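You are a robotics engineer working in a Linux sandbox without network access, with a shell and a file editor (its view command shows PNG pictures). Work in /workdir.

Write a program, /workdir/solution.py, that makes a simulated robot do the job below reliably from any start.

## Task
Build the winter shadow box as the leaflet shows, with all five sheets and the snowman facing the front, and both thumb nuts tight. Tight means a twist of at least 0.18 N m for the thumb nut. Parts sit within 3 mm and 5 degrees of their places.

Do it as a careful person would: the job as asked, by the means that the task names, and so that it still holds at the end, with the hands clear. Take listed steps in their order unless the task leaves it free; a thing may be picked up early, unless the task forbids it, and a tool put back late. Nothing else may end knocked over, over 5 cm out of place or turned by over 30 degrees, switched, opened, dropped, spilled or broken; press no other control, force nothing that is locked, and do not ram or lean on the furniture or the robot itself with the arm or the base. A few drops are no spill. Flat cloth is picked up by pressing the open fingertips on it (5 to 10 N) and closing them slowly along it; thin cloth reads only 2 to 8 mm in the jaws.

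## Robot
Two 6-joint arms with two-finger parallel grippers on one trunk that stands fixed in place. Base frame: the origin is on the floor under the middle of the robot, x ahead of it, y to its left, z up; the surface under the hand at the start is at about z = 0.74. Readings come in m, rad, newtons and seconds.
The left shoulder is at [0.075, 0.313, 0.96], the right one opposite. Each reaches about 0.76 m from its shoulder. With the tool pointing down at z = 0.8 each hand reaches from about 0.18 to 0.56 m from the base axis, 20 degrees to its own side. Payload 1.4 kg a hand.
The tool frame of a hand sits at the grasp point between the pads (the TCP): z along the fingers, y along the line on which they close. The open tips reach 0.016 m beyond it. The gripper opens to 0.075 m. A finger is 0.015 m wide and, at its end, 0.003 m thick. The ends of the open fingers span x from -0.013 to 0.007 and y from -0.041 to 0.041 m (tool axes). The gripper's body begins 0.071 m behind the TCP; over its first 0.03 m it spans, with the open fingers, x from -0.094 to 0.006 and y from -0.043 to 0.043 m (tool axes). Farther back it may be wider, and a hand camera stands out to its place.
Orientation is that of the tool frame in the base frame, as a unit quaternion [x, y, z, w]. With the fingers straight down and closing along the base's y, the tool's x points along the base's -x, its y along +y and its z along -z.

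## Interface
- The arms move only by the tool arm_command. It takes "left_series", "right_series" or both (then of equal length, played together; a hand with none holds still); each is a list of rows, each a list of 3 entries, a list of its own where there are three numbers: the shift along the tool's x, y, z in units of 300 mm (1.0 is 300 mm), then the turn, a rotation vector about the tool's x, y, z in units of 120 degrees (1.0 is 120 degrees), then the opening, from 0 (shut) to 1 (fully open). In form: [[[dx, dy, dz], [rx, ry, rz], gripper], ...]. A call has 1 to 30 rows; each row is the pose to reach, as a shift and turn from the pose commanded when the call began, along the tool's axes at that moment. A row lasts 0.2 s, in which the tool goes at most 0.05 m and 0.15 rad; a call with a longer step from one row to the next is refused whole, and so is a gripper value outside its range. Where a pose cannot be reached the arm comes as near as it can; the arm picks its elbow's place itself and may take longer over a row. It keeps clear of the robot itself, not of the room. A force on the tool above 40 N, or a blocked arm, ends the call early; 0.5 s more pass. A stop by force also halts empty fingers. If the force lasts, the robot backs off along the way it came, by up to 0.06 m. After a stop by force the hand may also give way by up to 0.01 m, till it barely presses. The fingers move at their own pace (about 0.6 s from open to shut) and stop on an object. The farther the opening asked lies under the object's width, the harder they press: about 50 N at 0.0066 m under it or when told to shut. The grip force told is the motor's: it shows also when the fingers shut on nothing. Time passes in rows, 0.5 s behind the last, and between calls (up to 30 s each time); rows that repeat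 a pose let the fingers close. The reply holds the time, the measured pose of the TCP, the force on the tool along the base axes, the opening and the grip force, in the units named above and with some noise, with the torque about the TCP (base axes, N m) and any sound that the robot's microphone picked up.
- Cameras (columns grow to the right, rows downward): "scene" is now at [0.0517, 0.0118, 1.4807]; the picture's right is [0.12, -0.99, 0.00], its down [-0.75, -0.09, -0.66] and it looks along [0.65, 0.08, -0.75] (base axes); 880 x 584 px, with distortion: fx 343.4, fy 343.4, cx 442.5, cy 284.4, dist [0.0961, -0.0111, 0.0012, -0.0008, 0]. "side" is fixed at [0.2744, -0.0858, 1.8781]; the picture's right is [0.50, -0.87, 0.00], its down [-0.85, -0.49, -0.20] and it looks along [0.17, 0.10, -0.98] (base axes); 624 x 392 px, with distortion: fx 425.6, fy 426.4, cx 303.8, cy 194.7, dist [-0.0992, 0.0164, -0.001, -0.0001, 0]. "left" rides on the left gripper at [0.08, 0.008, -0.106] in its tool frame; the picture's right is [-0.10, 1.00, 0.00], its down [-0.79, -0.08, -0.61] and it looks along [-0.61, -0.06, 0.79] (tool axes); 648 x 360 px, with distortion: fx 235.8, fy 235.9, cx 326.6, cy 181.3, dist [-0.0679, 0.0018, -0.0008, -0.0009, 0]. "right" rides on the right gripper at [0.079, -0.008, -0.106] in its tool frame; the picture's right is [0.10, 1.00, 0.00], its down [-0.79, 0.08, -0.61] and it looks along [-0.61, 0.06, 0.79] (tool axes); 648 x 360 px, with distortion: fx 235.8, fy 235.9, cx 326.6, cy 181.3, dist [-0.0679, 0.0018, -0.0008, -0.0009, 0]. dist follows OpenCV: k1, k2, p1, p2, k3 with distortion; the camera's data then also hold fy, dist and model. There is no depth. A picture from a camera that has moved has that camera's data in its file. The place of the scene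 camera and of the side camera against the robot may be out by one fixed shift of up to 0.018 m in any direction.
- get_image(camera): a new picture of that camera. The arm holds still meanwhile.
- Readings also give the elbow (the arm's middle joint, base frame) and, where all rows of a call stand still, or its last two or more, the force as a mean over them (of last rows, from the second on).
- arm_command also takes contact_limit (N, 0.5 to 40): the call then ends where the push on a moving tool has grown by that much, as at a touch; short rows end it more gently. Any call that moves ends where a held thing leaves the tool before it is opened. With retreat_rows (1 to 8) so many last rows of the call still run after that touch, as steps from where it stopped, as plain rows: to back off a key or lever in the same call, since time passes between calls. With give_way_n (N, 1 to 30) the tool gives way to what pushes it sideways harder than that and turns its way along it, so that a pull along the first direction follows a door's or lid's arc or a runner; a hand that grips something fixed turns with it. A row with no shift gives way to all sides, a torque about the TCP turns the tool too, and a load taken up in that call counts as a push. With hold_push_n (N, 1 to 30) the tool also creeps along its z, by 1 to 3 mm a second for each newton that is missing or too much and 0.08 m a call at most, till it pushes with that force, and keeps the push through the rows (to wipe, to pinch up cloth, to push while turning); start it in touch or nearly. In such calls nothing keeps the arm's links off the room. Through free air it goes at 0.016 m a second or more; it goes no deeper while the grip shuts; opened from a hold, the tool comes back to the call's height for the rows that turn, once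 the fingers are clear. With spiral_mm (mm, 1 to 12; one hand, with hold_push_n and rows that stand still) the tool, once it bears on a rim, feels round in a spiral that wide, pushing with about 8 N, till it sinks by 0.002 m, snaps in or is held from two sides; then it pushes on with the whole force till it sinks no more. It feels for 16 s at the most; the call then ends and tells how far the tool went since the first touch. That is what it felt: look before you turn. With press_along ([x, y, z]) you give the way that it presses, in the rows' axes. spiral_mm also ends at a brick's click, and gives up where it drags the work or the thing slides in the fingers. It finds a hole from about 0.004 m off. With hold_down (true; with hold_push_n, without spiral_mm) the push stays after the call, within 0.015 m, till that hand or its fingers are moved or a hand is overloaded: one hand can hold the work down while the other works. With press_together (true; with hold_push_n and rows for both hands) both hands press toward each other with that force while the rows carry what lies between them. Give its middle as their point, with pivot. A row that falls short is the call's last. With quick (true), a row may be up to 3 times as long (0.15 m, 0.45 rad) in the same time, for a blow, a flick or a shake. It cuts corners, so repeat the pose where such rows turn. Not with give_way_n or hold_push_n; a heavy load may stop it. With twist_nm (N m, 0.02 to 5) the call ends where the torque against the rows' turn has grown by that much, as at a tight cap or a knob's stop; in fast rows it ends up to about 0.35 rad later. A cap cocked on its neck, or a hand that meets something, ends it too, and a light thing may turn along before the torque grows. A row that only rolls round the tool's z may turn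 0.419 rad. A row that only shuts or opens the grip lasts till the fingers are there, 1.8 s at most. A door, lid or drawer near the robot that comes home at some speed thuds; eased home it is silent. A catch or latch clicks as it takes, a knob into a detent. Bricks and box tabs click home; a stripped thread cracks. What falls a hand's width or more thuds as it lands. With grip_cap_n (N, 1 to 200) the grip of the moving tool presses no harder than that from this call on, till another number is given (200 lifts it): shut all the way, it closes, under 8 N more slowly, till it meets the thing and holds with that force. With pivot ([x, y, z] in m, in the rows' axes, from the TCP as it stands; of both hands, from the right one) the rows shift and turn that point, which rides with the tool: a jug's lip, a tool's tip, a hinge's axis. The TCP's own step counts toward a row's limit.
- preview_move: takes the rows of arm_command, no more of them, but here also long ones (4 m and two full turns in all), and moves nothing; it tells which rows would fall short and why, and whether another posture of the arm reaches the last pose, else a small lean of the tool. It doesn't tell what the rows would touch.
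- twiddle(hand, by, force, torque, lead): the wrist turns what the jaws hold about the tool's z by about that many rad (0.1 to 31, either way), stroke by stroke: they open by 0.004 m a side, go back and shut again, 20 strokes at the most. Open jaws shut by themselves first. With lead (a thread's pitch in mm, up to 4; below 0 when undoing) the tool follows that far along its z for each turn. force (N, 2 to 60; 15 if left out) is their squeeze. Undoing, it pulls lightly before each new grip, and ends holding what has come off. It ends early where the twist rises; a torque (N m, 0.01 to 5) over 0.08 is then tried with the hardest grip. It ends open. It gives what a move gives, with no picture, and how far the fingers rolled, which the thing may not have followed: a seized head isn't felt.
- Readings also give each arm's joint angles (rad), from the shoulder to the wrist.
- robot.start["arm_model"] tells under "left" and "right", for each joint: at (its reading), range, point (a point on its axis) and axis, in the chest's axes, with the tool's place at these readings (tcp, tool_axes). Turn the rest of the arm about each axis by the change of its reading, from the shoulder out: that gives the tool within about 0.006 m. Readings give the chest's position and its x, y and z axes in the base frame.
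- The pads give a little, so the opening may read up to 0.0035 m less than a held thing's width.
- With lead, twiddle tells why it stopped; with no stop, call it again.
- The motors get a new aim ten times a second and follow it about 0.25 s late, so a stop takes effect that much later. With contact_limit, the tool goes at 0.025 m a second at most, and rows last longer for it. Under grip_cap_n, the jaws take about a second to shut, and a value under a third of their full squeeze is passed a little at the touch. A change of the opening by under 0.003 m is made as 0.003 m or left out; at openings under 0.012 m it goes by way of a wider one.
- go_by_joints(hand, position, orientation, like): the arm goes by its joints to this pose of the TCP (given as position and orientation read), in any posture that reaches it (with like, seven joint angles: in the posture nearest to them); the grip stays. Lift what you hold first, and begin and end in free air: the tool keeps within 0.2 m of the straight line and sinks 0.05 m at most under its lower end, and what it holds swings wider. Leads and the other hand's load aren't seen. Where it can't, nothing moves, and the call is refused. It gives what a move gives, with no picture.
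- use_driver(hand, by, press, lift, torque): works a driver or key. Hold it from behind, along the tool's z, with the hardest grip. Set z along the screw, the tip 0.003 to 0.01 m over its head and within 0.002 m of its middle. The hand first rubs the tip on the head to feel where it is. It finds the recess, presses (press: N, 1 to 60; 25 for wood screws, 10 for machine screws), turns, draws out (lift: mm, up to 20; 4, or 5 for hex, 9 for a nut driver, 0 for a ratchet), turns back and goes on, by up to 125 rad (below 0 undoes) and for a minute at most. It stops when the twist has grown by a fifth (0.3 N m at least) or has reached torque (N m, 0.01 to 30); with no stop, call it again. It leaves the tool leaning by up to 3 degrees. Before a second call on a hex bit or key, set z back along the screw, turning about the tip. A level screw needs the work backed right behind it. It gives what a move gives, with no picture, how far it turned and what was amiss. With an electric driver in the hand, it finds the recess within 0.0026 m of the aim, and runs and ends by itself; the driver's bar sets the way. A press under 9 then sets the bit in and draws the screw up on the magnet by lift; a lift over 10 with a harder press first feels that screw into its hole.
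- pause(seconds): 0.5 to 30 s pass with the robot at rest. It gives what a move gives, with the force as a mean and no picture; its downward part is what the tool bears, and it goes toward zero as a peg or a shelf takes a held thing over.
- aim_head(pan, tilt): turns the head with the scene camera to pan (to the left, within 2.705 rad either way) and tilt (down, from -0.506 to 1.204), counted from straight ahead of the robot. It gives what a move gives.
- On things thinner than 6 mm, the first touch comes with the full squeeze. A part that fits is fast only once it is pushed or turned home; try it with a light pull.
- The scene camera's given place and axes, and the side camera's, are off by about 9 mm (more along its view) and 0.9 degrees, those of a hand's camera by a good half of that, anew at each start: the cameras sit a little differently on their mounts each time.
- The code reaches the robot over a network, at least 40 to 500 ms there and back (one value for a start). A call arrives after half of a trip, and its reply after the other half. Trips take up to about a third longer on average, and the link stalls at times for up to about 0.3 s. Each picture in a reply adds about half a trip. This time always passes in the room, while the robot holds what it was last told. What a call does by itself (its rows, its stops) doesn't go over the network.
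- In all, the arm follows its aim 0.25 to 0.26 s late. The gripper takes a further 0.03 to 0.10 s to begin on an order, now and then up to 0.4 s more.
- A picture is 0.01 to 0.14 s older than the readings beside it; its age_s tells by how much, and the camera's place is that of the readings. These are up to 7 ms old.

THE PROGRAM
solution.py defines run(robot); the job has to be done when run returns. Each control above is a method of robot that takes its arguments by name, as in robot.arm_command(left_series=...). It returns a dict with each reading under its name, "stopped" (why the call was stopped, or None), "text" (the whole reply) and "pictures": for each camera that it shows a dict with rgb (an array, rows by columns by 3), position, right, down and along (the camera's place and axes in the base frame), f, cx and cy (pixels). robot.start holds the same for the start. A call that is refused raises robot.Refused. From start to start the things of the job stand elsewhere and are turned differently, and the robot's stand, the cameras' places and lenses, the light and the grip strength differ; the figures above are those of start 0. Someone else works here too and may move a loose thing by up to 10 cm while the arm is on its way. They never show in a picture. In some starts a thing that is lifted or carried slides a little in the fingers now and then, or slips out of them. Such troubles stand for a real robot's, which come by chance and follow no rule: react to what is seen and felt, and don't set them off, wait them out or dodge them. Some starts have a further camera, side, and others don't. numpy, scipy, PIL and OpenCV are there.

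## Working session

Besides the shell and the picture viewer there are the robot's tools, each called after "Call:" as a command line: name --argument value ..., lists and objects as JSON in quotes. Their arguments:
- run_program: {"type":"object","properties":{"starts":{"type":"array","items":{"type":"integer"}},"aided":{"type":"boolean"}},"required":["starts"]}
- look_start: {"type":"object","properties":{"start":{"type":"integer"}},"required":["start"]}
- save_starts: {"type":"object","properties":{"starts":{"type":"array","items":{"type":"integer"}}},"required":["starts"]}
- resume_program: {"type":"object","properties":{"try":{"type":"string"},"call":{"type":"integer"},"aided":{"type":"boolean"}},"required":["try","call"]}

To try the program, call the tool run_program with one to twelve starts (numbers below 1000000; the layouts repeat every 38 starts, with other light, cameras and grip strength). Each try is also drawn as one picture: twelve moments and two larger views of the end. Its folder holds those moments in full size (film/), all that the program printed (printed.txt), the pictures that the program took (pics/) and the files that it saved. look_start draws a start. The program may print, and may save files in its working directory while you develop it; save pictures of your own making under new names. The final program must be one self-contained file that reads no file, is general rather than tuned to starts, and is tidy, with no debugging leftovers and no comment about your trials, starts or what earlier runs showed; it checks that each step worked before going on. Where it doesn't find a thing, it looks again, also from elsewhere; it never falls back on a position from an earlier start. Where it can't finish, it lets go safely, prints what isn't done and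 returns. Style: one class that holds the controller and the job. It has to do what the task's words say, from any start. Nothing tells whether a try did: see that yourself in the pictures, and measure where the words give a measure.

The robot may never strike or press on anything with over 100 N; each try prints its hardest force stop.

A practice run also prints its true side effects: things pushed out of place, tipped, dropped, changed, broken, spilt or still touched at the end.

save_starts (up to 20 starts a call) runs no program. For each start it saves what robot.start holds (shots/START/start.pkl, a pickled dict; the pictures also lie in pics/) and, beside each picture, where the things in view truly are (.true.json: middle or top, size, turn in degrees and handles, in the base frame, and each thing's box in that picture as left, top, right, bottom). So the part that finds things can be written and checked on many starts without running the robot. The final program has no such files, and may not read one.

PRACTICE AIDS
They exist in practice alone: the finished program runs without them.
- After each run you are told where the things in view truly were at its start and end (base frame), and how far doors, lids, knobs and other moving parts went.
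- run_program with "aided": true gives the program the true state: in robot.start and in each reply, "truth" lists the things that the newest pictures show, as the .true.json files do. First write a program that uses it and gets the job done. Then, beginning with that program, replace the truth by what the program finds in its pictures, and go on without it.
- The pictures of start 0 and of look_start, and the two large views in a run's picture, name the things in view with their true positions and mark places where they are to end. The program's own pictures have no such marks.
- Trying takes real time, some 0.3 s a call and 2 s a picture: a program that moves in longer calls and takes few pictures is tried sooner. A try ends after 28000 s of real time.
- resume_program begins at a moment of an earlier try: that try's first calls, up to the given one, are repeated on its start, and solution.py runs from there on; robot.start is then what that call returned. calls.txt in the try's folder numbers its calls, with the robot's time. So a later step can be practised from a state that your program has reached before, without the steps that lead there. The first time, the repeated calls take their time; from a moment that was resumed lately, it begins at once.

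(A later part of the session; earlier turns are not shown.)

```bash
cd /workdir && cat src/i_handle.py
```

```text
    # ------------------------------------------------------------ picking and placing

    def grasps(self, name, at):
        """Ways to grip a thing that is at a given pose: a cost, the tool's pose, and the width between the pads."""
        part, circle_yaws, up = PARTS[name], np.arange(-12, 12) * 15 * DEG, 0.0
        if part.sheet:
            return [(cost + extra, at @ pose((0, along, part.waist), aim(s * 90 * DEG, pitch * DEG)) @ pose(-PINCH),
                     part.width) for s in (1, -1) for along, cost in ((0.01, 0.0), (-0.036 * s, 1.2))
                    for pitch, extra in ((25, 0.0), (35, 0.1), (15, 0.2), (45, 0.5))]
        if part is ROOF:
            ways = [(heading(at) + k * 90 * DEG, 18 * MM if k % 2 else 34.4 * MM, 0.3 * (k % 2)) for k in range(4)]
            pitches = {15: 0.0, 25: 0.05, 0: 0.1, 35: 0.3}
        elif part is NUT:
            ways = [(yaw, part.width, 0.0) for yaw in circle_yaws]
            pitches = {0: 0.0, 15: 0.1, 28: 0.2, -15: 0.3, -28: 0.3, 40: 0.5, 47: 1.2}
        elif lies(at):
            ways = [(heading(at, 2) + (turn + skew) * DEG, part.width + abs(skew) * 0.3 * MM, abs(skew) / 10)
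                    for turn in (0, 180) for skew in (0, -20, 20)]
            pitches, up = dict.fromkeys((44, 39, 24, 12, 0, -15, -30), 0.0), 0.0015
        else:
            ways = [(yaw, part.width, 1.0 if part is SNOWMAN and abs(math.sin(yaw - heading(at))) > 0.85 else 0.0)
                    for yaw in circle_yaws]
            pitches = {25: 0.0, 35: 0.05, 12: 0.05, 45: 0.3, 0: 0.2}
        waist = apply(at, (0, 0, part.waist)) + [0, 0, up]
        return [(cost + extra, pose(waist + [0, 0, 0.003 * (part is NUT and pitch != 0)], aim(yaw, pitch * DEG))
                 @ pose(-PINCH), width) for yaw, width, cost in ways for pitch, extra in pitches.items()]

    def ranked(self, name, grasps):
        """Some ways to grip a thing, the best first; one costs the more, the more it is like those tried before."""
        def likeness(T):
            return sum(max(0.0, 0.6 - np.linalg.norm(logm(T[:3, :3].T @ old[:3, :3]))) for other, old in self.tried
                       if other == name and np.linalg.norm(old[:3, 3] - T[:3, 3]) < 0.03)

        return sorted(((cost + likeness(T), T, width) for cost, T, width in grasps), key=lambda grasp: grasp[0])

    @staticmethod
    def backed(T, gap):
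        """The tool pose drawn back from T, both along the fingers and as far upward as the pads allow."""
        return T @ pose(gap * unit(T[2, :3] * [1, 0, 1] - [0, 0, 1]))

    def rate(self, hand, poses, width, solids):
        """The cost of using a hand at these poses with a thing between its pads, and the opening to use there."""
        reserve = min(self.reserve(hand, T) for T in poses)
        for gap in (0.018, 0.011) if reserve > 0 else ():
            room = self.room_at(hand, poses, width + gap, solids)
            if room > 0.0015:
                q = self.solve(hand, poses[0])
                stretch = max(0.0, 0.9 - q[2]) + 0.1 * abs(q[5]) + 0.3 * max(0.0, abs(q[4] - math.pi / 2) - 0.7)
                cramp = 3 * max(0.0, 0.15 - reserve) + 100 * max(0.0, 0.006 - room) + 30 * (0.018 - gap)
                return stretch + cramp, width + gap
        return math.inf, None

    def plan(self, name, at, goals, rise=0.03, first_fit=False, giver=None, q=None):
        """The cheapest way to carry a thing from a pose to one of some goals with one grip.

        A goal is a cost, a pose, and whether the thing may be turned about the upright there.
        A giver is a hand that holds the thing out, as it stands or at joint angles q.
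        """
        best, part, obstacles = SimpleNamespace(cost=math.inf), PARTS[name], self.obstacles(name)
        beside = self.arm_solids(giver, q) if giver else []
        for (cost, T, width), hand in itertools.product(self.ranked(name, self.grasps(name, at)), SIDE):
            if cost >= best.cost or hand == giver or self.reserve(hand, T) < 0:
                continue
            pick_cost, opening = None, None
            for goal_cost, goal, end in sorted(self.endings(hand, part, inv(at) @ T, goals), key=lambda e: e[0])[:12]:
                if pick_cost is None:
                    poses = [T, self.backed(T, 0.025), self.backed(T, 0.05), shifted(T, dz=0.03)]
                    pick_cost, opening = self.rate(hand, poses, width, obstacles + beside)
                if cost + pick_cost + goal_cost >= best.cost:
                    break
                end_cost, release = self.rate(hand, [end, self.backed(end, 0.04), shifted(end, dz=rise)],
                                              width - 0.004, obstacles)
                if cost + pick_cost + goal_cost + end_cost < best.cost:
                    best = SimpleNamespace(
                        cost=cost + pick_cost + goal_cost + end_cost, hand=hand, grasp=inv(at) @ T, width=width,
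                        opening=opening, goal=inv(self.box) @ goal, release=release, rise=rise, final=False)
                    if first_fit:
                        return best
        return best if best.cost < math.inf else None

    def endings(self, hand, part, grasp, goals):
        """The poses of thing and tool, within a hand's reach, in which a grasp can end at the goals."""
        for cost, goal, any_turn in goals:
            R = goal[:3, :3] @ grasp[:3, :3]
            if abs(R[2, 1]) > 0.12:
                continue
            pitch = math.atan2(-R[2, 0], -R[2, 2])
            lean = 0.0 if lies(goal) else max(0.0, -38 * DEG - pitch)
            least, most = (-5, 30) if part is NUT and goal[2, 3] > self.table + WALL_TOP else (-62, 50)
            if not least * DEG < pitch < most * DEG:
                continue
            stance = pose((0, 0, 12.6 * MM * math.sin(lean)), rotv(-lean * R[:, 1]) @ goal[:3, :3])
            for turn in np.arange(18) * 20 * DEG if any_turn else (0.0,):
                T = pose(goal[:3, 3], rz(turn)) @ stance
                if self.reserve(hand, T @ grasp) > 0:
                    askew = abs(wrap(heading(T) - math.pi)) if part is SNOWMAN and self.face_known else 0.0
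                    yield cost + 3 * lean + 0.1 * abs(self.solve(hand, T @ grasp)[5]) + 0.5 * askew, T, T @ grasp

    def take(self, name, plan):
        """Grips a thing as planned, looking at it on the way, and lifts it or takes it from the other hand."""
        hand, part, giver = plan.hand, PARTS[name], self.things[name].hand
        if not giver:
            self.park(OTHER[hand])
        self.grip(hand, plan.opening)
        expected = self.where(name)
        self.tried.append((name, expected @ plan.grasp))
        self.travel(hand, self.backed(expected @ plan.grasp, 0.05))
        for gap in (0.022, 0.0):
            view = self.snap(hand)
            if not self.refit(name, view):
                raise Moved(name)
            change = untwist(inv(expected) @ self.where(name))
            if np.linalg.norm(change[:3]) > 0.009 or np.linalg.norm(change[3:]) > 0.2:
                self.tried.pop()
                raise Moved()
            goal = self.level(self.where(name) @ plan.grasp, expected @ plan.grasp)
            miss = self.approach(hand, self.backed(goal, gap), 0.0023 + gap / 4)
        if part.sheet and not plan.final:
            self.straight(hand, goal, force=1.2 * goal[:3, 2])
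        print("DBG at grasp", untwist(inv(goal) @ self.tool(hand))*1000)
        width = self.grip(hand, 0.0, 50) if miss < 0.0045 else 0.0
        print("DBG gripped", width, untwist(inv(goal) @ self.tool(hand))*1000)
        if not plan.width - 0.0037 < width < plan.width + 0.003 and not (name in FIGURES and 0.02 < width < 0.033):
            self.grip(hand, plan.opening)
            self.straight(hand, self.backed(goal, 0.05))
            raise Moved(name)
        grip = inv(self.tool(hand)) @ self.where(name)
        waist = apply(grip, apply(plan.grasp, PINCH) if part.sheet else (0, 0, part.waist))
        if part.sheet:
            grip = pose(waist, rotv(np.cross(grip[:3, :3] @ plan.grasp[:3, 1], [0, 1, 0]))) @ pose(-waist) @ grip
        grip[1, 3] -= waist[1]
        plan.origin, self.arms[hand].plan = self.racked[name] if giver else self.things[name].pose, plan
        self.put(name, self.tool(hand) @ grip, hand)
        if not part.own:
            self.refit_held(name, self.snap(hand), resting=True)
        if giver:
            self.grip(giver, self.arms[giver].plan.opening)
            self.straight(giver, self.tool(giver) @ pose((0, 0, -0.05)), 0.008)
            self.park(giver)
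        else:
            self.straight(hand, shifted(self.tool(hand), dz=0.03), 0.006)
            if part.sheet:
                self.straight(hand, self.within_reach(hand, shifted(self.tool(hand), dz=0.1)))

    def approach(self, hand, goal, tolerance):
        """Moves the fingers forward to a pose, coming again while they end beside it. Tells how far off they end."""
        aimed = goal
        for k in range(4):
            if k:
                self.straight(hand, self.backed(aimed, 0.02), 0.008)
            self.straight(hand, aimed, 0.006)
            miss = apply(goal, PINCH) - apply(self.tool(hand), PINCH)
            print("DBG approach", miss*1000)
            if np.linalg.norm(miss * [1, 1, 0.6]) < tolerance:
                break
            aimed = pose(0.4 * miss.clip(-0.005, 0.005)) @ aimed
        return np.linalg.norm(miss)

    @staticmethod
    def level(T, planned):
        """T with the planned tilt: turned from the plan about the upright alone."""
        turn = logm(T[:3, :3] @ planned[:3, :3].T)[2]
        return pose(apply(T, PINCH), rz(turn) @ planned[:3, :3]) @ pose(-PINCH)

    def fetch(self, name, make_plan):
        """Takes a thing in hand by a plan that is made anew whenever the thing turns out to be elsewhere."""
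        for _ in range(6):
            plan = make_plan()
            if plan is None:
                raise Trouble(f"no hand can carry the {name} from where it is")
            print("DBG plan", name, round(plan.cost,2), plan.hand, round(plan.opening,3), plan.goal[:3,3]*1000, dbg_angles(self.where(name) @ plan.grasp), dbg_angles(plan.goal @ plan.grasp))
            try:
                self.take(name, plan)
                return plan
            except Moved as moved:
                if moved.args:
                    self.find(name)
                if moved.args and name not in SLOTS:
                    self.examine(name)
        raise Trouble(f"the {name} cannot be gripped")

    def tool_over(self, name, plan, height):
        """The tool pose that holds a thing at some height over its goal."""
        part, grip, goal = PARTS[name], self.things[name].pose, self.box @ plan.goal
        if not part.own and not (name == "snowman" and plan.final):
            goal = closest_twin(part, goal, goal @ plan.grasp @ grip)
        return shifted(goal, dz=height) @ inv(grip)

    def hover(self, name, plan, height, exact=True):
        """Carries a held thing to a small height over its goal, and looks how it sits in the hand."""
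        hand = plan.hand
        self.travel(hand, self.tool_over(name, plan, plan.rise))
        view = self.look_from_hand(hand)
        from_head = [self.overview()] if name in SLOTS else []
        self.refit_held(name, view, *(other for other in from_head if other.anchored))
        self.straight(hand, self.tool_over(name, plan, height), 0.005)
        if exact:
            self.settle(hand, self.tool_over(name, plan, height), self.things[name].pose[:3, 3])
        print("DBG hover", untwist(inv(self.box @ plan.goal) @ self.where(name))*1000)

    def lower(self, name, plan, height, force, step=0.004):
        """Lowers a held thing to some height over its goal. Tells how far above that it has stopped."""
        self.straight(plan.hand, self.tool_over(name, plan, height), step, force=[0, 0, -force])
        print("DBG lowered", untwist(inv(self.box @ plan.goal) @ self.where(name))*1000)
        return self.height(name, plan) - height

    def height(self, name, plan):
        return self.where(name)[2, 3] - (self.box @ plan.goal)[2, 3]

    def rest_and_measure(self, name, plan, spots):
        """Rests a held thing on the freest of some spots, where a picture shows exactly how it sits in the hand."""
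        hand, obstacles = plan.hand, self.obstacles(name)
        rests = [SimpleNamespace(**{**vars(plan), "goal": spot}) for spot in spots]
        rest = max(rests, key=lambda rest: self.room_at(
            hand, [self.tool_over(name, rest, height) for height in (0, plan.rise)], self.opening(hand), obstacles))
        self.hover(name, rest, 0.008, exact=False)
        self.lower(name, rest, -0.003, 1.0)
        view = self.look_from_hand(hand)
        level = rest.goal[2, 3]
        T = self.grounded(PARTS[name], view.error @ self.where(name), apply(view.error, view.pose[:3, 3]), [level])
        T[2, 3] = self.table + level
        self.put(name, inv(view.error) @ T, hand)
        self.refit_held(name, view, resting=True)
        print("DBG rested", (view.error @ self.where(name))[2, 3] * 1000 - 871, (view.error @ self.where(name) - self.where(name))[:3, 3] * 1000)
        self.straight(hand, self.within_reach(hand, self.tool_over(name, rest, plan.rise)), 0.006)

    def look_from_hand(self, hand):
        """A view whose pose is reckoned from the joints; its error is the move to where the box shows it to be."""
        view = self.snap(hand)
        anchored, seen = self.sight_box(view), view.pose
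        view.pose = self.tool(hand) @ self.eye(hand)
        view.error = seen @ inv(view.pose) if anchored else np.eye(4)
        return view

    def seen_at(self, name, plan, height):
        """Looks whether a held thing is down to some height over its goal and has not been tipped in the fingers."""
        view = self.look_from_hand(plan.hand)
        self.refit_held(name, view)
        T = inv(self.box @ pose(plan.goal[:3, 3])) @ view.error @ self.where(name)
        print("DBG seen height", T[:3, 3] * 1000, round(math.acos(min(1, T[2, 2])) / DEG))
        return T[2, 2] > math.cos(9 * DEG) and T[2, 3] < height

    def insert(self, name, plan, above, below, tolerance, looks_right=lambda: True):
        """Lowers a held thing between two heights over its seat, again and a little aside while it stops too high."""
        goal, count = plan.goal, 20 if name in NUTS else 8
        for radius, angle in [(0, 0)] * 2 + [(0.9 * math.sqrt(k), 2.4 * k) for k in range(1, count)]:
            plan.goal = shifted(goal, radius * MM * math.cos(angle), radius * MM * math.sin(angle))
            self.hover(name, plan, above)
            if self.lower(name, plan, below, 2.5) < tolerance and looks_right():
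                plan.goal = goal
                return
            lift = above - min(below, self.height(name, plan))
            self.straight(plan.hand, shifted(self.tool(plan.hand), dz=lift), 0.005)
        raise Trouble(f"the {name} does not go into its place")

    def let_go(self, hand, opening, back=0.045):
        name, here = self.held(hand), self.tool(hand)
        self.straight(hand, here)
        if name:
            self.put(name, self.where(name))
        self.grip(hand, opening)
        self.straight(hand, self.backed(here, back), 0.008)

    def free_spots(self, name):
        """Places on the board with room round them, each with a cost."""
        solids = self.solids(name, fixed=FRAME_SOLIDS[1:])
        places = [(x, y) for x in range(-96, 30, 15) for y in (131, *range(-340, -130, 15))] + [(-98, 0)]
        spots = []
        for x, y in places:
            T = self.box @ pose((x * MM, y * MM, BOARD_TOP))
            gap = distance(apply(T, [(0, 0, 0.005), (0, 0, 0.02)]), 0.0, solids)
            if gap > 0.036 and (name in NUTS or y):
                spots.append((20 * max(0.0, 0.07 - gap) + np.linalg.norm(T[:2, 3] - self.where(name)[:2, 3]), T))
        spaced = []
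        for cost, T in sorted(spots, key=lambda spot: spot[0]):
            if all(np.linalg.norm(T - other) > 0.03 for _, other in spaced):
                spaced.append((cost, T))
        return spaced

    def plan_aside(self, name, good=lambda T: True):
        """A plan that stands a thing on a free spot that is good; failing that, one that lays it down handier."""
        at, part, spots = self.where(name), PARTS[name], self.free_spots(name)
        plans = (self.plan(name, at, [(cost, T, True)]) for cost, T in spots if good(T))
        best = min(itertools.islice(filter(None, plans), 3), key=lambda plan: plan.cost, default=None)
        if best or not lies(at):
            return best
        for (_, spot), turn in itertools.product(spots, (150, 180, 120, 210, 240)):
            R = rz(turn * DEG - heading(at, 2)) @ at[:3, :3]
            T = pose(spot[:3, 3] + np.r_[-R[:2, 2] * part.height / 2, part.lying[1]], R)
            if distance(solid_points(moved_solids(T, part.solids)), 0.0, self.solids(name, fixed=FRAME_SOLIDS)) > 0.015:
                plan = self.plan(name, at, [(0.0, T, False)])
                if plan and self.plan(name, T, [(0.0, spot, True)], first_fit=True):
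                    return plan
        return None

    def set_aside(self, name, plan):
        """Puts a held thing down at its plan's goal, and looks how it has come to rest."""
        self.hover(name, plan, 0.008, exact=False)
        self.lower(name, plan, 0.0, 1.0)
        self.let_go(plan.hand, plan.release)
        if not lies(plan.goal):
            self.put(name, self.box @ pose((*plan.goal[:2, 3], BOARD_TOP), rz(heading(plan.goal))))
        self.examine(name)

    def meetings(self, name, hand, grasp, to_seat):
        """Tool poses, the best first, in which a hand with a sheet in some grasp holds it out to the other hand."""
        obstacles, meetings = self.obstacles(name), []
        for R in Rotation.random(1800, self.random).as_matrix():
            at = pose(self.random.uniform(*MEETING_ZONE) + [0, 0, self.table], R) @ pose(-SHEET_MIDDLE)
            poses = [at @ grasp, at @ grasp @ pose((0, 0, -0.05))]
            if R[2, 2] > -0.4 and min(self.reserve(hand, T) for T in poses) > 0.08:
                plan = to_seat(at, giver=hand, q=self.solve(hand, poses[0]))
                if plan:
                    meetings.append((plan.cost + self.rate(hand, poses, 0.012, obstacles)[0] - R[2, 2] / 2, poses[0]))
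        print("DBG meetings", hand, len(meetings), min((m[0] for m in meetings), default=9))
        return [T for cost, T in sorted(meetings, key=lambda meeting: meeting[0]) if cost < math.inf]

    def plan_rescue(self, name, to_seat):
        """A plan that lifts a fallen sheet by its rim, in a grip from which the other hand can take it over."""
        at, obstacles, plans = self.where(name), self.obstacles(name), []
        solids, grasps = obstacles + moved_solids(at, PARTS[name].bars), [(c, at @ T, w) for c, T, w in rim_grips()]
        for (cost, T, width), hand in itertools.product(self.ranked(name, grasps), SIDE):
            poses = [self.backed(T, gap) for gap in (0.004, 0.015, 0.03, 0.05)]
            extra, opening = self.rate(hand, poses, width, solids)
            if opening and self.room_at(hand, poses[:1], width + 0.002, obstacles) > 0:
                plans.append(SimpleNamespace(cost=cost + extra, hand=hand, grasp=inv(at) @ T, width=width,
                                             opening=opening, goal=inv(self.box) @ at, final=False))
        plans.sort(key=lambda plan: plan.cost)
        print("DBG rescues", len(plans), [(p.hand, round(p.cost, 2), p.width, apply(p.grasp, PINCH) * 1000) for p in plans[:4]])
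        return next((plan for plan in plans[:40] if len(self.meetings(name, plan.hand, plan.grasp, to_seat)) > 2), None)

    def hold_out(self, name, hand, to_seat):
        """Holds a sheet out until the other hand, having looked at it, sees a way to take it over."""
        for _ in range(3):
            for meeting in self.meetings(name, hand, inv(self.things[name].pose), to_seat)[:1]:
                self.travel(hand, meeting)
                self.find_sheet(name)
                if to_seat(self.where(name), giver=hand):
                    return
        raise Trouble(f"the {name} sheet cannot be handed over")

    def bring(self, name, rise):
        """Takes a thing in a grip that serves for its seat, first putting it aside or handing it over if need be."""
        part = PARTS[name]

        def to_seat(at, **options):
            goals = [(0.0, self.box @ seat, name != "snowman" and not part.own) for seat in SEATS[name]]
            return self.plan(name, at, goals, rise=rise, **options)

        def make_plan():
            at = self.where(name)
            plan = None if part.lying and lies(at) else to_seat(at, giver=self.things[name].hand)
            if plan:
                plan.final = True
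            elif not part.sheet:
                plan = self.plan_aside(name, lambda T: to_seat(T @ pose(R=rz(math.pi)), first_fit=True))
            elif not self.things[name].hand:
                plan = self.plan_rescue(name, to_seat)
            return plan

        for _ in range(5):
            plan = self.fetch(name, make_plan)
            if plan.final:
                return plan
            if part.sheet:
                self.hold_out(name, plan.hand, to_seat)
            else:
                self.set_aside(name, plan)
        raise Trouble(f"the {name} cannot be brought into a grip that serves")
```

```bash
cd /workdir && cat src/j_job.py src/z_run.py
```

```text
    # ------------------------------------------------------------ the job

    def prepare(self):
        """Finds the box and all parts, and calibrates both arms against the box."""
        for hand in SIDE:
            self.park(hand)
        for pan in (0.0, -0.3, 0.3):
            self.note(self.robot.aim_head(pan=pan, tilt=1.0))
            view = self.snap("scene")
            if self.find_box(view) and self.sight_box(view) and self.find_sheets(view):
                break
        else:
            raise Trouble("the box and its sheets are nowhere to be seen")
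        self.back = self.box[0, 3] + BOARD_HIGH[0]
        for name in ("roof", *FIGURES, *NUTS):
            self.find_in(view, name)
        for hand, s in SIDE.items():
            self.grip(hand, JAW)
            calibrated = self.calibrate_eye(hand)
            seen = 0
            for yaw, elevation, reach in ((20, 50, 0.33), (60, 60, 0.3), (-10, 35, 0.3), (35, 70, 0.28), (80, 45, 0.3),
                                          (70, 30, 0.46), (10, 55, 0.27), (45, 40, 0.27)):
                view = self.look_at(hand, apply(self.box, (-0.01, 0, 0.05)), -s * yaw * DEG, elevation * DEG, reach)
                seen += self.sight_box(view, search=True)
                calibrated = calibrated or self.calibrate_eye(hand)
                if seen == 6:
                    break
            if seen < 3 or not calibrated:
                raise Trouble(f"the {hand} hand's camera cannot be calibrated")
            self.park(hand)
        self.back = self.box[0, 3] + BOARD_HIGH[0] + 0.01
        self.home_of_box = self.box
        self.lost = [name for name in PARTS if name not in self.things]
        return True

    def move_both(self, goals, force=None):
        """Moves both hands at once, in straight lines and about as far each; force holds what each is to exert."""
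        count = max(len(between(self.tool(hand), goals[hand], 0.008, 0.04)) for hand in SIDE)
        shares = np.arange(1, count + 2).clip(max=count) / count
        paths = {hand: self.leg(hand, self.joints(hand), self.solve(hand, goals[hand]), True, shares) for hand in SIDE}
        return self.drive(paths, force and {hand: [force[hand]] * len(shares) for hand in SIDE})

    def haul(self, starts, ways, press):
        """Slides the board with both hands, which go level ways from their starts, pressing down a little.

        The aims keep one step ahead of the slower hand, and each hand's force grows as long as it lags.
        """
        step, share = 0.012 / max(map(np.linalg.norm, ways.values())), 0.0
        force = {hand: 3.5 * unit(way) - [0, 0, press] for hand, way in ways.items()}
        for _ in range(int(2 / step) + 16):
            made = {hand: apply(self.tool(hand), PINCH) - apply(starts[hand], PINCH) for hand in SIDE}
            least = min(made[hand] @ way / (way @ way) for hand, way in ways.items())
            if least > 1 - 0.6 * step:
                break
            print("DBG haul", _, round(least, 2), [((share * ways[h] - made[h])*1000).round(1).tolist() for h in SIDE], [f.round(1).tolist() for f in force.values()]) if _ % 2 == 0 else 0
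            for hand, way in ways.items():
                force[hand] = np.clip(force[hand] + (share * way - made[hand]) * [80, 60, 0], -14, 14)
            shares = np.linspace(share, np.clip(least + 1.3 * step, share, min(1.0, share + step)), 3)[1:]
            paths = {hand: [self.solve(hand, pose(s * ways[hand]) @ starts[hand]) for s in shares] for hand in SIDE}
            if not self.drive(paths, {hand: [force[hand]] * 2 for hand in SIDE}):
                break
            share = shares[-1]
        self.move_both({hand: self.tool(hand) for hand in SIDE}, {hand: [0, 0.7 * s, 0] for hand, s in SIDE.items()})

    def find_board_again(self, expected):
        """After the board has been slid to about a known pose, lifts the hands away and has them look where it is."""
        self.state[48:] = *expected[:2, 3], heading(expected)
        self.loosen_box(0.005, 0.02)
        for hand in SIDE:
            self.straight(hand, self.within_reach(hand, shifted(self.tool(hand), dz=0.09)))
            self.park(hand)
        for _ in range(2):
            seen = 0
            for hand, s in SIDE.items():
                for yaw in (20, 60):
                    view = self.look_at(hand, apply(self.box, (0, 0, 0.06)), -s * yaw * DEG, 60 * DEG, 0.27, PARTS)
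                    seen += self.sight_box(view, search=True)
                self.park(hand)
            if seen > 1:
                return
            self.find_box(self.snap("scene"))
        raise Trouble("the box is not found again")

    def draw_board_near(self):
        """Pulls the board, by the frame's walls, to where the hands reach all of the box from above."""
        shift = WORK_X - self.box[0, 3]
        for hand in SIDE:
            self.park(hand)
        for hand in SIDE:
            self.grip(hand, 0.046)
            self.travel(hand, self.off_wall(hand, self.wall_grips()[hand]))
            self.sight_box(self.snap(hand))
        self.move_both(self.wall_grips())
        held = [0.018 < self.grip(hand, 0.0, 40) < 0.026 for hand in SIDE]
        print("DBG walls", [(round(self.opening(h), 4), untwist(inv(self.wall_grips()[h]) @ self.tool(h)) * 1000) for h in SIDE])
        before = {hand: self.at_wall(hand, apply(self.tool(hand), PINCH)) for hand in SIDE}
        if all(held):
            self.haul(before, dict.fromkeys(SIDE, np.array([shift - 0.004, 0, 0])), 2.0)
        slid = np.mean([apply(self.tool(hand), PINCH) - apply(before[hand], PINCH) for hand in SIDE], 0)
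        for hand in SIDE:
            self.grip(hand, 0.05)
        self.move_both({hand: self.off_wall(hand, self.tool(hand)) for hand in SIDE})
        self.find_board_again(shifted(self.box, *slid[:2]))
        self.find("roof", *FIGURES, *NUTS)

    def at_wall(self, hand, point, lean=4 * DEG):
        """The tool pose that points along a wall, with the wrist leaning away from the other arm."""
        R = self.box[:3, :3] @ rx(-SIDE[hand] * 0.55 * lean) @ rz(-SIDE[hand] * lean) @ aim(0, 42 * DEG)
        return pose(point, R) @ pose(-PINCH)

    def off_wall(self, hand, T):
        """A tool pose just clear of a wall that is gripped at T."""
        return self.at_wall(hand, apply(T, PINCH) + [-0.035, 0.004 * SIDE[hand], 0.015], 9 * DEG)

    def wall_grips(self):
        return {hand: self.at_wall(hand, apply(self.box, (WALL_FRONT + 0.014, s * WALL_MIDDLE, 0.05)))
                for hand, s in SIDE.items()}

    def hinders_pull(self, name):
        """Whether a loose thing would be swept along, might topple off the board, or is in the hands' way."""
        T, part = self.where(name), PARTS[name]
        solids, x, y = moved_solids(T, part.solids), *apply(inv(self.box), T[:3, 3])[:2]
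        if lies(T) or x < BOARD_LOW[0] + 0.011 or y < BOARD_LOW[1] + 0.011:
            movers = moved_solids(self.box, BOARD_SOLIDS[:1]) + moved_solids(self.where("roof"), ROOF.solids)
            points = solid_points(solids)
            if any(distance(points + [way, 0, 0], 0.0, movers) < 0.015
                   for way in np.linspace(0, self.box[0, 3] - WORK_X, 12)):
                return True
        return any(self.clearance(hand, self.solve(hand, T), 0.05, solids) < 0.008
                   for hand, grip in self.wall_grips().items() for T in (grip, self.off_wall(hand, grip)))

    def bring_box_near(self):
        """Clears the board's way and pulls it near. Tells whether the box then stands where the work is done."""
        for _ in range(8):
            if self.box[0, 3] < WORK_X + 0.015:
                return True
            name = next((name for name in FIGURES + NUTS if self.hinders_pull(name)), None)
            if name:
                self.examine(name)
                self.set_aside(name, self.fetch(name, lambda: self.plan_aside(name)))
            else:
                self.mark("cleared")  # DBG
                self.draw_board_near()
        return False

    @staticmethod
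    def edge_pushes(box):
        """The tool poses in which the shut fingertips stand on the table and bear on the board's front edge."""
        return {hand: box @ pose((BOARD_LOW[0] - 0.003, s * 0.18, 0.001), ry(-5 * DEG) @ aim(-s * 90 * DEG))
                @ pose((0, 0, -0.016)) for hand, s in SIDE.items()}

    def push_board_back(self):
        """Pushes the board, by its front edge, to where it was found."""
        for _ in range(3):
            starts, goals = self.edge_pushes(shifted(self.box, dx=-0.008)), self.edge_pushes(self.home_of_box)
            ways = {hand: goals[hand][:3, 3] - starts[hand][:3, 3] for hand in SIDE}
            if max(way[0] for way in ways.values()) < 0.02:
                return
            for hand in SIDE:
                self.park(hand)
                self.grip(hand, 0.0, 20)
            for hand, T in starts.items():
                self.travel(hand, shifted(T, dx=-0.004, dz=0.03))
                self.straight(hand, T, 0.006, force=[0, 0, -1.0])
                print("DBG touch", (self.tool(hand) - T)[:3, 3]*1000)
                starts[hand] = shifted(T, dz=self.tool(hand)[2, 3] - T[2, 3] + 0.0025)
            self.haul(starts, ways, 0.3)
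            left, right = (apply(self.tool(hand), (0, 0, 0.016)) for hand in SIDE)
            edge = pose((*(left + right)[:2] / 2, self.table), rz(math.atan2(right[0] - left[0], left[1] - right[1])))
            self.move_both({hand: shifted(self.tool(hand), dx=-0.012, dz=0.012) for hand in SIDE})
            self.find_board_again(edge @ pose((0.003 - BOARD_LOW[0], 0, 0)))
            print("DBG pushed", untwist(inv(self.home_of_box) @ self.box)*1000)

    def sits(self, name):
        """Whether a part's noted pose is that of its seat."""
        T, seat = self.things[name].pose, SEATS[name][0]
        print("DBG sits", name, (T[:3, 3] - seat[:3, 3])*1000, self.dbg_error(name))
        return np.linalg.norm(T[:3, 3] - seat[:3, 3]) < 0.0045 and not lies(T)

    def figure_sits(self, name, tolerance=3 * DEG):
        """Whether a figure stands in its ring, the snowman facing the front; None if it cannot be made out."""
        verdict, turns = None, []
        for yaw in (0, 20, -20):
            view = self.close_view(name, yaw * DEG, 40 * DEG)
            if not self.refit(name, view):
                continue
            if self.sits(name) and name != "snowman":
                return True
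            if self.sits(name) and self.read_face(view, 45 * DEG):
                turns.append(wrap(heading(self.things[name].pose) - math.pi))
                if abs(np.mean(turns)) < tolerance:
                    return True
            verdict = False
        self.face_known = self.face_known and (name != "snowman" or bool(turns))
        return verdict

    def fit_figure(self, name):
        self.examine(name)
        if self.sits(name) and self.figure_sits(name):
            return True
        plan = self.bring(name, 0.03)
        self.insert(name, plan, 0.011, 0.001, 0.003, lambda: self.seen_at(name, plan, 0.0023))
        self.lower(name, plan, 0.0, 2.0)
        self.let_go(plan.hand, plan.release)
        return self.figure_sits(name)

    def fit_sheet(self, name):
        if self.sits(name):
            return True
        plan = self.bring(name, 0.118)
        self.insert(name, plan, 0.107, 0.085, 0.002,
                    lambda: all(self.lower(name, plan, height, 3.0, 0.008) < 0.007 for height in (0.06, 0.03)))
        for force in (3.0, 7.0, 12.0):
            if self.lower(name, plan, 0.0, force, 0.008) < 0.004:
                break
        self.let_go(plan.hand, 0.012)
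        self.put(name, self.box @ SEATS[name][0])
        view = self.snap(plan.hand)
        self.sight_box(view)
        if not self.refit(name, view):
            self.find(name)
        if self.sits(name):
            self.put(name, self.box @ SEATS[name][0])
        return self.sits(name)

    def roof_sits(self):
        """Measures how the roof lies on the frame, which the sightings of the box rely on from then on."""
        self.roof_known = False
        self.roof_known = any(self.inspect("roof", yaw * DEG, 45 * DEG, 0.26) and self.sits("roof") for yaw in (0, 25))
        return self.roof_known

    def fit_roof(self, name):
        if self.sits(name) and self.roof_sits():
            return True
        plan = self.bring(name, 0.04)
        self.insert(name, plan, 0.023, 0.008, 0.004)
        if all(self.lower(name, plan, 0.0, force) > 0.003 for force in (3.0, 7.0, 12.0)):
            raise Trouble("the roof sticks on the studs")
        self.let_go(plan.hand, plan.release)
        return self.roof_sits()

    def on_stud(self, name):
        return np.linalg.norm(self.things[name].pose[:3, 3] - SEATS[name][0][:3, 3]) < 0.011

    def height_on_stud(self, name):
        """Looks from the side how far over the roof a nut sits on its stud; it is endless if the nut is not there."""
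        for yaw in (None, 0.0):
            view, seat = self.close_view(name, yaw, 30 * DEG), self.box @ SEATS[name][0]
            fit = max((fit_pose([view], NUT.outline, shifted(seat, dz=up), [0.0007, 0.0007, 0.004, 0.02, 0.02, 1e-4],
                                self.solids(name), reaches=(5, 4, 3, 2, 2)) for up in (0, PERCH)),
                      key=lambda fit: fit.match)
            offset = fit.pose[:3, 3] - seat[:3, 3]
            print("DBG on stud", round(fit.match, 2), fit.count, offset*1000, self.dbg_error(name, fit.pose))
            if fit.match > 0.65 and np.linalg.norm(offset[:2]) < 0.004:
                return offset[2]
        return math.inf

    def fit_nut(self, name):
        """Sets a nut over its stud, where it sinks as far as the thread, and screws it down."""
        if not self.on_stud(name):
            self.examine(name)
        if not self.on_stud(name):
            plan = self.bring(name, 0.028)
            inward = -np.sign(plan.goal[1, 3])
            self.rest_and_measure(name, plan, [shifted(plan.goal, x * MM, inward * y * MM)
                                               for x, y in ((-18, 22), (18, 22), (0, 28), (-28, 4), (28, 4))])
            self.insert(name, plan, 0.0155, PERCH - 0.001, 0.0036, lambda: self.seen_at(name, plan, PERCH + 0.0023))
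            self.let_go(plan.hand, plan.release)
        self.put(name, self.box @ shifted(SEATS[name][0], dz=PERCH))
        if self.height_on_stud(name) == math.inf:
            self.find(name)
            return False
        self.screw_down(name)
        self.roof_sits()
        return self.height_on_stud(name) < PERCH / 2

    def over_stud(self, stroke, height, yaw):
        """The tool pose that grips a nut which is at some height on its stud."""
        pinch = apply(self.box @ SEATS[stroke.name][0], (0, 0, height + 0.0105 + 0.007 * stroke.pitch))
        return pose(pinch, aim(yaw, stroke.pitch)) @ pose(-PINCH)

    def plan_stroke(self, name, hand, pitch):
        """The yaws from which and to which a hand, its fingers leaning by pitch, turns a nut clockwise in one go."""
        stroke = SimpleNamespace(name=name, hand=hand, pitch=pitch)
        reached = [min(self.reserve(hand, self.over_stud(stroke, height, yaw)) for height in (0, 0.008)) > 0.05
                   for yaw in STROKE_YAWS]
        groups = itertools.groupby(zip(STROKE_YAWS, reached), lambda pair: pair[1])
        run = max(([yaw for yaw, _ in group] for good, group in groups if good), key=len, default=[0.0])
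        spare = max(0.0, run[-1] - run[0] - 3.7) / 2
        stroke.start, stroke.end = run[-1] - spare, run[0] + spare
        stroke.merit = stroke.start - stroke.end - 5 * pitch + SIDE[hand] * (self.box @ SEATS[name][0])[1, 3]
        return stroke

    def roll(self, stroke, height, start, end, push=0.0, **options):
        """Turns a hand about a stud. Tells whether it came to the end."""
        yaws = np.linspace(start, end, 1 + math.ceil(abs(end - start) / 0.135))
        path = [self.solve(stroke.hand, self.over_stud(stroke, height, yaw)) for yaw in (*yaws[1:], end)]
        return self.drive({stroke.hand: path}, {stroke.hand: [np.array([0, 0, -push])] * len(path)}, **options)

    def yaw(self, stroke):
        """Where in its stroke the hand is now."""
        middle = (stroke.start + stroke.end) / 2
        return middle + wrap(heading(self.tool(stroke.hand), 1) - math.pi / 2 - middle)

    def screw_down(self, name):
        """Turns a nut down its thread, stroke by stroke, and tightens it."""
        stroke = max((self.plan_stroke(name, hand, pitch * DEG) for hand in SIDE for pitch in (0, 5, 10, 15)),
                     key=lambda stroke: stroke.merit)
        hand, start, end, height = stroke.hand, stroke.start, stroke.end, PERCH
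        print("DBG strokes", hand, round(start/DEG), round(end/DEG), round(stroke.pitch/DEG))
        if start - end < 0.6:
            raise Trouble(f"no hand can turn the {name}")
        self.park(OTHER[hand])
        self.grip(hand, 0.044)
        self.travel(hand, self.within_reach(hand, self.over_stud(stroke, height + 0.025, start)))
        self.sight_box(self.snap(hand))
        self.straight(hand, self.over_stud(stroke, height, start), 0.006)
        tight = False
        for _ in range(math.ceil(60 / (start - end))):
            if not 0.02 < self.grip(hand, 0.0) < 0.028:
                break
            free = self.roll(stroke, height, start, end, 1.5, twist_nm=0.25)
            print("DBG stroke", free, self.reading[hand + "_ft_torque"], self.reading[hand + "_ft_force"], round(self.opening(hand),4), untwist(inv(self.over_stud(stroke, height, end)) @ self.tool(hand))[:3]*1000)
            if not free or self.reading[hand + "_ft_torque"][2] > 0.2:
                tight = self.tighten(stroke, height)
            yaw = self.yaw(stroke)
            height = max(0.0, height - THREAD_PITCH * (start - yaw) / (2 * math.pi))
            self.straight(hand, self.tool(hand))
            self.grip(hand, 0.04)
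            if tight:
                break
            self.roll(stroke, height, yaw, start)
        self.grip(hand, 0.044)
        self.put(name, self.box @ shifted(SEATS[name][0], dz=0.0 if tight else PERCH))
        self.straight(hand, self.within_reach(hand, shifted(self.tool(hand), dz=0.03)), 0.006)
        if not tight:
            raise Trouble(f"the {name} does not come tight")

    def tighten(self, stroke, height):
        """Turns a gripped nut on in small steps, as far as the stroke's end. Tells whether it is tight.

        The torque that is read includes the wrist's friction; the pads slip at about 0.55 N m.
        """
        yaw, torques = self.yaw(stroke), [0.0]
        while len(torques) < 16 and yaw > stroke.end - 0.03 and min(torques[-2:]) < 0.4:
            yaw -= 3 * DEG
            self.roll(stroke, height, yaw + 3 * DEG, yaw, 1.5)
            torques.append(self.reading[stroke.hand + "_ft_torque"][2])
        print("DBG torques", torques)
        return sorted(torques + [0.0])[-2] > (0.33 if len(torques) == 16 else 0.399)

    def insist(self, step, *arguments):
        """Repeats a step until it tells that it has worked, each time with empty hands and lost things found again."""
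        for _ in range(6):
            try:
                self.empty_hands()
                self.find()
                if step(*arguments):
                    return
            except Trouble as trouble:
                print(f"Starting over: {trouble}")
                traceback.print_exc(file=__import__("sys").stdout)  # DBG
        self.lost = []
        raise Trouble(" ".join(["giving up the step:", *step.__name__.split("_"), *arguments]))

    def complete(self, name):
        self.insist(self.fit_figure if name in FIGURES else self.fit_sheet if name in SLOTS
                    else self.fit_nut if name in NUTS else self.fit_roof, name)
        self.done.append(name)

    def empty_hands(self):
        """Returns what the hands hold to where it was taken from, and opens fingers that are shut on anything else."""
        for hand, arm in self.arms.items():
            name, plan = self.held(hand), arm.plan
            if name:
                plan.goal, plan.rise, plan.final = plan.origin, 0.03, False
                self.hover(name, plan, 0.018, exact=name in SLOTS)
                self.lower(name, plan, 0.0, 1.5)
                self.let_go(hand, plan.opening)
                self.lost.append(name)
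            elif arm.jaw == 0:
                self.grip(hand, self.opening(hand) + 0.016)

    def attempt(self, step, *arguments):
        """Runs a step. Tells whether it came to its end, and says why if not."""
        try:
            step(*arguments)
            return True
        except Exception as trouble:
            print(f"{step.__name__.replace('_', ' ')} failed: {trouble}")
            traceback.print_exc(file=__import__("sys").stdout)  # DBG
            return False

    def build(self):
        self.insist(self.prepare)
        self.mark("prepared")  # DBG
        self.insist(self.bring_box_near)
        self.mark("pulled")  # DBG
        for name in SEATS:
            self.complete(name)
            self.mark(name)  # DBG

    def check_figures(self):
        for name in FIGURES:
            if name in self.done and self.figure_sits(name, 4.5 * DEG) is False:
                self.done.remove(name)
                self.complete(name)

    def work(self):
        self.attempt(self.build)
        self.attempt(self.empty_hands)
        if self.home_of_box is not None:
            self.attempt(self.push_board_back)
            self.attempt(self.check_figures)
        for hand in SIDE:
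            self.attempt(self.park, hand)
        missing = [name for name in SEATS if name not in self.done]
        print("Not done: " + ", ".join(missing) if missing else "The shadow box is built and both nuts are tight.")


def run(robot):
    ShadowBoxBuilder(robot).work()
```

```bash
cd /workdir && cp -r src /tmp/src_bak11 && cat > /tmp/p1.py <<'EOF'
from ed import sub
sub("src/e_control.py", """        for hand in series:
            if not (complete and self.arms[hand].sure):
                self.regain(hand)
""", """        for hand, arm in self.arms.items():
            if not complete or hand in series and not arm.sure:
                self.regain(hand)
""")
sub("src/e_control.py", '''"""After a call that ended early, makes the commanded pose a known one again."""''',
    '''"""Makes the commanded pose a known one again; a call that ends early changes it for both hands."""''')
sub("src/h_plan.py", """            self.travel(hand, self.home(hand))
""", """            self.travel(hand, self.home(hand))
            self.regain(hand)
""")
sub("src/e_control.py", """        arm, target, bias = self.arms[hand], apply(goal, point), np.zeros(6)
        for _ in range(5):""", """        arm, target, bias, aimed = self.arms[hand], apply(goal, point), np.zeros(6), goal
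        for _ in range(5):""")
sub("src/e_control.py", """                self.straight(hand, goal, 0.004, start=shifted(goal, dz=0.008))
""", """                aimed = pose(miss.clip(-0.005, 0.005) * [0.5, 0.5, 0.25]) @ aimed
                self.straight(hand, aimed, 0.004, start=shifted(aimed, dz=0.008))
""")
sub("src/g_find.py", """            fit = max(fit, best([(x * MM, 0, z * MM) for x in (-3, 0, 3) for z in (-4, -8)]), key=merit)
""", """            slid = best([(x * MM, 0, z * MM) for x in (-3, 0, 3) for z in (-4, -8)])
            fit = slid if merit(slid) > merit(fit) + 0.1 else fit
""")
sub("src/j_job.py", """        self.let_go(plan.hand, plan.release)
        return self.roof_sits()
""", """        self.let_go(plan.hand, plan.release)
        self.put(name, self.box @ plan.goal)
        return self.roof_sits()
""")
EOF
PYTHONPATH=. python3 /tmp/p1.py && cat ed.py lg lr mk.py b1.py b6.py && grep -n "def sheet_merits" -A32 src/*.py && grep -n "def evolve" -A22 src/*.py && grep -n "def mark_merit" -A22 src/*.py
```

```text
def sub(f,a,b):
    f='/workdir/src/'+f if '/' not in f else f
    s=open(f).read(); assert s.count(a)==1,(f,s.count(a),a); open(f,'w').write(s.replace(a,b))
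#!/bin/bash
grep -v "^  \|Traceback\|run_path" runs/$1/log.txt | sed 's/DBG d2 [0-9]* //g; s/DBG //g'
#!/bin/bash
./lg $1 | grep -v "flip" | sed 's/\[[0-9]* p[0-9]*\] sight[^]]*\]//g' | grep -v '^ *$' | cut -c1-200
import sys,glob,re,base64,zlib
src=''.join(open(f).read() for f in sorted(glob.glob('/workdir/src/[a-y]_*.py')))
if sys.argv[1]=='final':
    src=''.join(l for l in src.splitlines(True) if 'DBG' not in l)+open('/workdir/src/z_run.py').read()
else:
    st=[(base64.b64encode(zlib.compress(open(f'/workdir/runs/{r}/state_{c}.pkl','rb').read())).decode(),int(c)) for r,c in zip(sys.argv[2::2],sys.argv[3::2])]
    src+=open('/workdir/dev.py').read()+f'STATES={st!r}\n'+open(sys.argv[1]).read()
compile(src,'solution.py','exec'); open('/workdir/solution.py','w').write(src)
def body(b):
    b.work()
def arm_drop(b, name, rows):
    """opens the jaws so many rows after the thing has been gripped"""
    left=[rows]; drive=functools.partial(ShadowBoxBuilder.drive,b)
    def patched(paths, forces=None, **o):
        hand=next(iter(paths)); path=paths[hand]
        if b.held(hand)==name and left[0] is not None:
            if left[0]>=len(path): left[0]-=len(path)
            else:
                k=left[0]; left[0]=None; del Dev.drive
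                cm=b.commands(hand,path); last=b.arms[hand].sent; P=[]
                for q in cm[:k+3]:
                    G=forward(hand,np.clip(q,Q_LOW,Q_HIGH)); P+=between(last,G,0.047,0.14); last=G
                P=P[:30]; arm=b.arms[hand]; wide=(b.opening(hand)+0.009)/JAW
                rows=[[list(s[:3]/0.3),list(s[3:]/(120*DEG)),0.0 if i<len(P)-3 else wide] for i,s in enumerate(untwist(inv(arm.sent)@T) for T in P)]
                b.note(b.robot.arm_command(**{hand+'_series':rows})); arm.sent=P[-1]
                print('Not done (DROP)',name,'at',(inv(b.box)@b.where(name))[:3,3]*1000)
                try: b.grip(hand,0.0)
                except Trouble:
                    b.mark('dropped'); raise
        return drive(paths,forces,**o)
    Dev.drive=lambda self,*a,**k: patched(*a,**k)
def body(b):
    rng=np.random.default_rng(int(abs(b.reading['left_position'][0]*1e4+b.reading['right_position'][1]*1e5)))
    name=str(rng.choice(list(SLOTS)+['front arch','front arch','roof','roof','roof']))
    arm_drop(b,name,int(rng.integers(4,30 if name=='roof' else 40)))
    b.work()
src/d_colour.py:72:def sheet_merits(views, part, middles, demand):
src/d_colour.py-73-    """How well a sheet's borders match the views' tint at many poses of its middle; each that shows costs demand."""
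src/d_colour.py-74-    merits = 0
src/d_colour.py-75-    for view in views:
src/d_colour.py-76-        seen = inv(view.pose) @ middles
src/d_colour.py-77-        points = part.borders @ seen[:, None, :3, :3].swapaxes(2, 3) + seen[:, None, None, :3, 3]
src/d_colour.py-78-        pixels, depths = to_pixels(view, points), points[:, 0, :, 2]
src/d_colour.py-79-        on, off = lookup(view, view.tint, pixels).swapaxes(0, 1)
src/d_colour.py-80-        shown = (depths > 0.02) & (depths < lookup(view, view.depth, pixels[:, 0]))
src/d_colour.py-81-        facing = np.abs((seen[:, :3, 0] * unit(seen[:, :3, 3])).sum(1, keepdims=True))
src/d_colour.py-82-        matches = on * (1 - np.minimum(2 * facing, 0.85) * off) - demand
src/d_colour.py-83-        merits = merits + (shown * matches * np.minimum(facing + 0.25, 0.7)).mean(1)
src/d_colour.py-84-    return merits
src/d_colour.py-85-
src/d_colour.py-86-
src/d_colour.py-87-def mark_merit(view, part, T, solids):
src/d_colour.py-88-    """How much a view speaks for a sheet's front being where a pose has it, by the marks that should show there."""
src/d_colour.py-89-    marks = apply(T, part.marks)
src/d_colour.py-90-    marks = marks[in_sight(view, marks, solids) & (unit(marks - view.pose[:3, 3]) @ T[:3, 0] > 0.3)]
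src/d_colour.py-91-    rings = marks[:, None] + np.array([1.5, 5.5])[:, None, None, None] * (circle(0, MM, 8)[:, :2] @ T[:3, 1:3].T)
src/d_colour.py-92-    inner, outer = np.stack([lookup(view, view.soft[..., k], project(view, rings)) for k in range(3)], -1)
src/d_colour.py-93-    contrast = np.linalg.norm(inner - np.median(outer, 1, keepdims=True), axis=-1).max(1)
src/d_colour.py-94-    return float((ramp(contrast, 0.5, 1.5) - 0.5).sum())
src/d_colour.py-95-
src/d_colour.py-96-
src/d_colour.py-97-def evolve(merits_of, poses, random):
src/d_colour.py-98-    """The best pose that is bred from some, by ever finer changes; merits_of is also told how far this has come."""
src/d_colour.py-99-    merits, flips = merits_of(poses, 0.0), Rotation.create_group("O").as_matrix()
src/d_colour.py-100-    for share in np.linspace(0, 1, 36):
src/d_colour.py-101-        count = int(400 * 0.03 ** share)
src/d_colour.py-102-        parents = poses[np.argsort(-merits)[:count]]
src/d_colour.py-103-        young = parents.repeat(2400 // count, 0)
src/d_colour.py-104-        changes = random.normal(size=(len(young), 6)) * 0.1 ** (share * random.uniform(0.5, 1.3, (len(young), 1)))
src/d_colour.py:97:def evolve(merits_of, poses, random):
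src/d_colour.py-98-    """The best pose that is bred from some, by ever finer changes; merits_of is also told how far this has come."""
src/d_colour.py-99-    merits, flips = merits_of(poses, 0.0), Rotation.create_group("O").as_matrix()
src/d_colour.py-100-    for share in np.linspace(0, 1, 36):
src/d_colour.py-101-        count = int(400 * 0.03 ** share)
src/d_colour.py-102-        parents = poses[np.argsort(-merits)[:count]]
src/d_colour.py-103-        young = parents.repeat(2400 // count, 0)
src/d_colour.py-104-        changes = random.normal(size=(len(young), 6)) * 0.1 ** (share * random.uniform(0.5, 1.3, (len(young), 1)))
src/d_colour.py-105-        young[:, :3, 3] += 0.012 * changes[:, :3]
src/d_colour.py-106-        young[:, :3, :3] = young[:, :3, :3] @ Rotation.from_rotvec(0.2 * changes[:, 3:]).as_matrix()
src/d_colour.py-107-        young[::5, :3, :3] = young[::5, :3, :3] @ random.choice(flips, len(young[::5]))
src/d_colour.py-108-        young[::2400 // count] = parents
src/d_colour.py-109-        merits = merits_of(young, share).reshape(count, -1)
src/d_colour.py-110-        poses, merits = young.reshape(count, -1, 4, 4)[range(count), merits.argmax(1)], merits.max(1)
src/d_colour.py-111-    return poses[merits.argmax()]
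src/d_colour.py:87:def mark_merit(view, part, T, solids):
src/d_colour.py-88-    """How much a view speaks for a sheet's front being where a pose has it, by the marks that should show there."""
src/d_colour.py-89-    marks = apply(T, part.marks)
src/d_colour.py-90-    marks = marks[in_sight(view, marks, solids) & (unit(marks - view.pose[:3, 3]) @ T[:3, 0] > 0.3)]
src/d_colour.py-91-    rings = marks[:, None] + np.array([1.5, 5.5])[:, None, None, None] * (circle(0, MM, 8)[:, :2] @ T[:3, 1:3].T)
src/d_colour.py-92-    inner, outer = np.stack([lookup(view, view.soft[..., k], project(view, rings)) for k in range(3)], -1)
src/d_colour.py-93-    contrast = np.linalg.norm(inner - np.median(outer, 1, keepdims=True), axis=-1).max(1)
src/d_colour.py-94-    return float((ramp(contrast, 0.5, 1.5) - 0.5).sum())
src/d_colour.py-95-
src/d_colour.py-96-
src/d_colour.py-97-def evolve(merits_of, poses, random):
src/d_colour.py-98-    """The best pose that is bred from some, by ever finer changes; merits_of is also told how far this has come."""
src/d_colour.py-99-    merits, flips = merits_of(poses, 0.0), Rotation.create_group("O").as_matrix()
src/d_colour.py-100-    for share in np.linspace(0, 1, 36):
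src/d_colour.py-101-        count = int(400 * 0.03 ** share)
src/d_colour.py-102-        parents = poses[np.argsort(-merits)[:count]]
src/d_colour.py-103-        young = parents.repeat(2400 // count, 0)
src/d_colour.py-104-        changes = random.normal(size=(len(young), 6)) * 0.1 ** (share * random.uniform(0.5, 1.3, (len(young), 1)))
src/d_colour.py-105-        young[:, :3, 3] += 0.012 * changes[:, :3]
src/d_colour.py-106-        young[:, :3, :3] = young[:, :3, :3] @ Rotation.from_rotvec(0.2 * changes[:, 3:]).as_matrix()
src/d_colour.py-107-        young[::5, :3, :3] = young[::5, :3, :3] @ random.choice(flips, len(young[::5]))
src/d_colour.py-108-        young[::2400 // count] = parents
src/d_colour.py-109-        merits = merits_of(young, share).reshape(count, -1)
```

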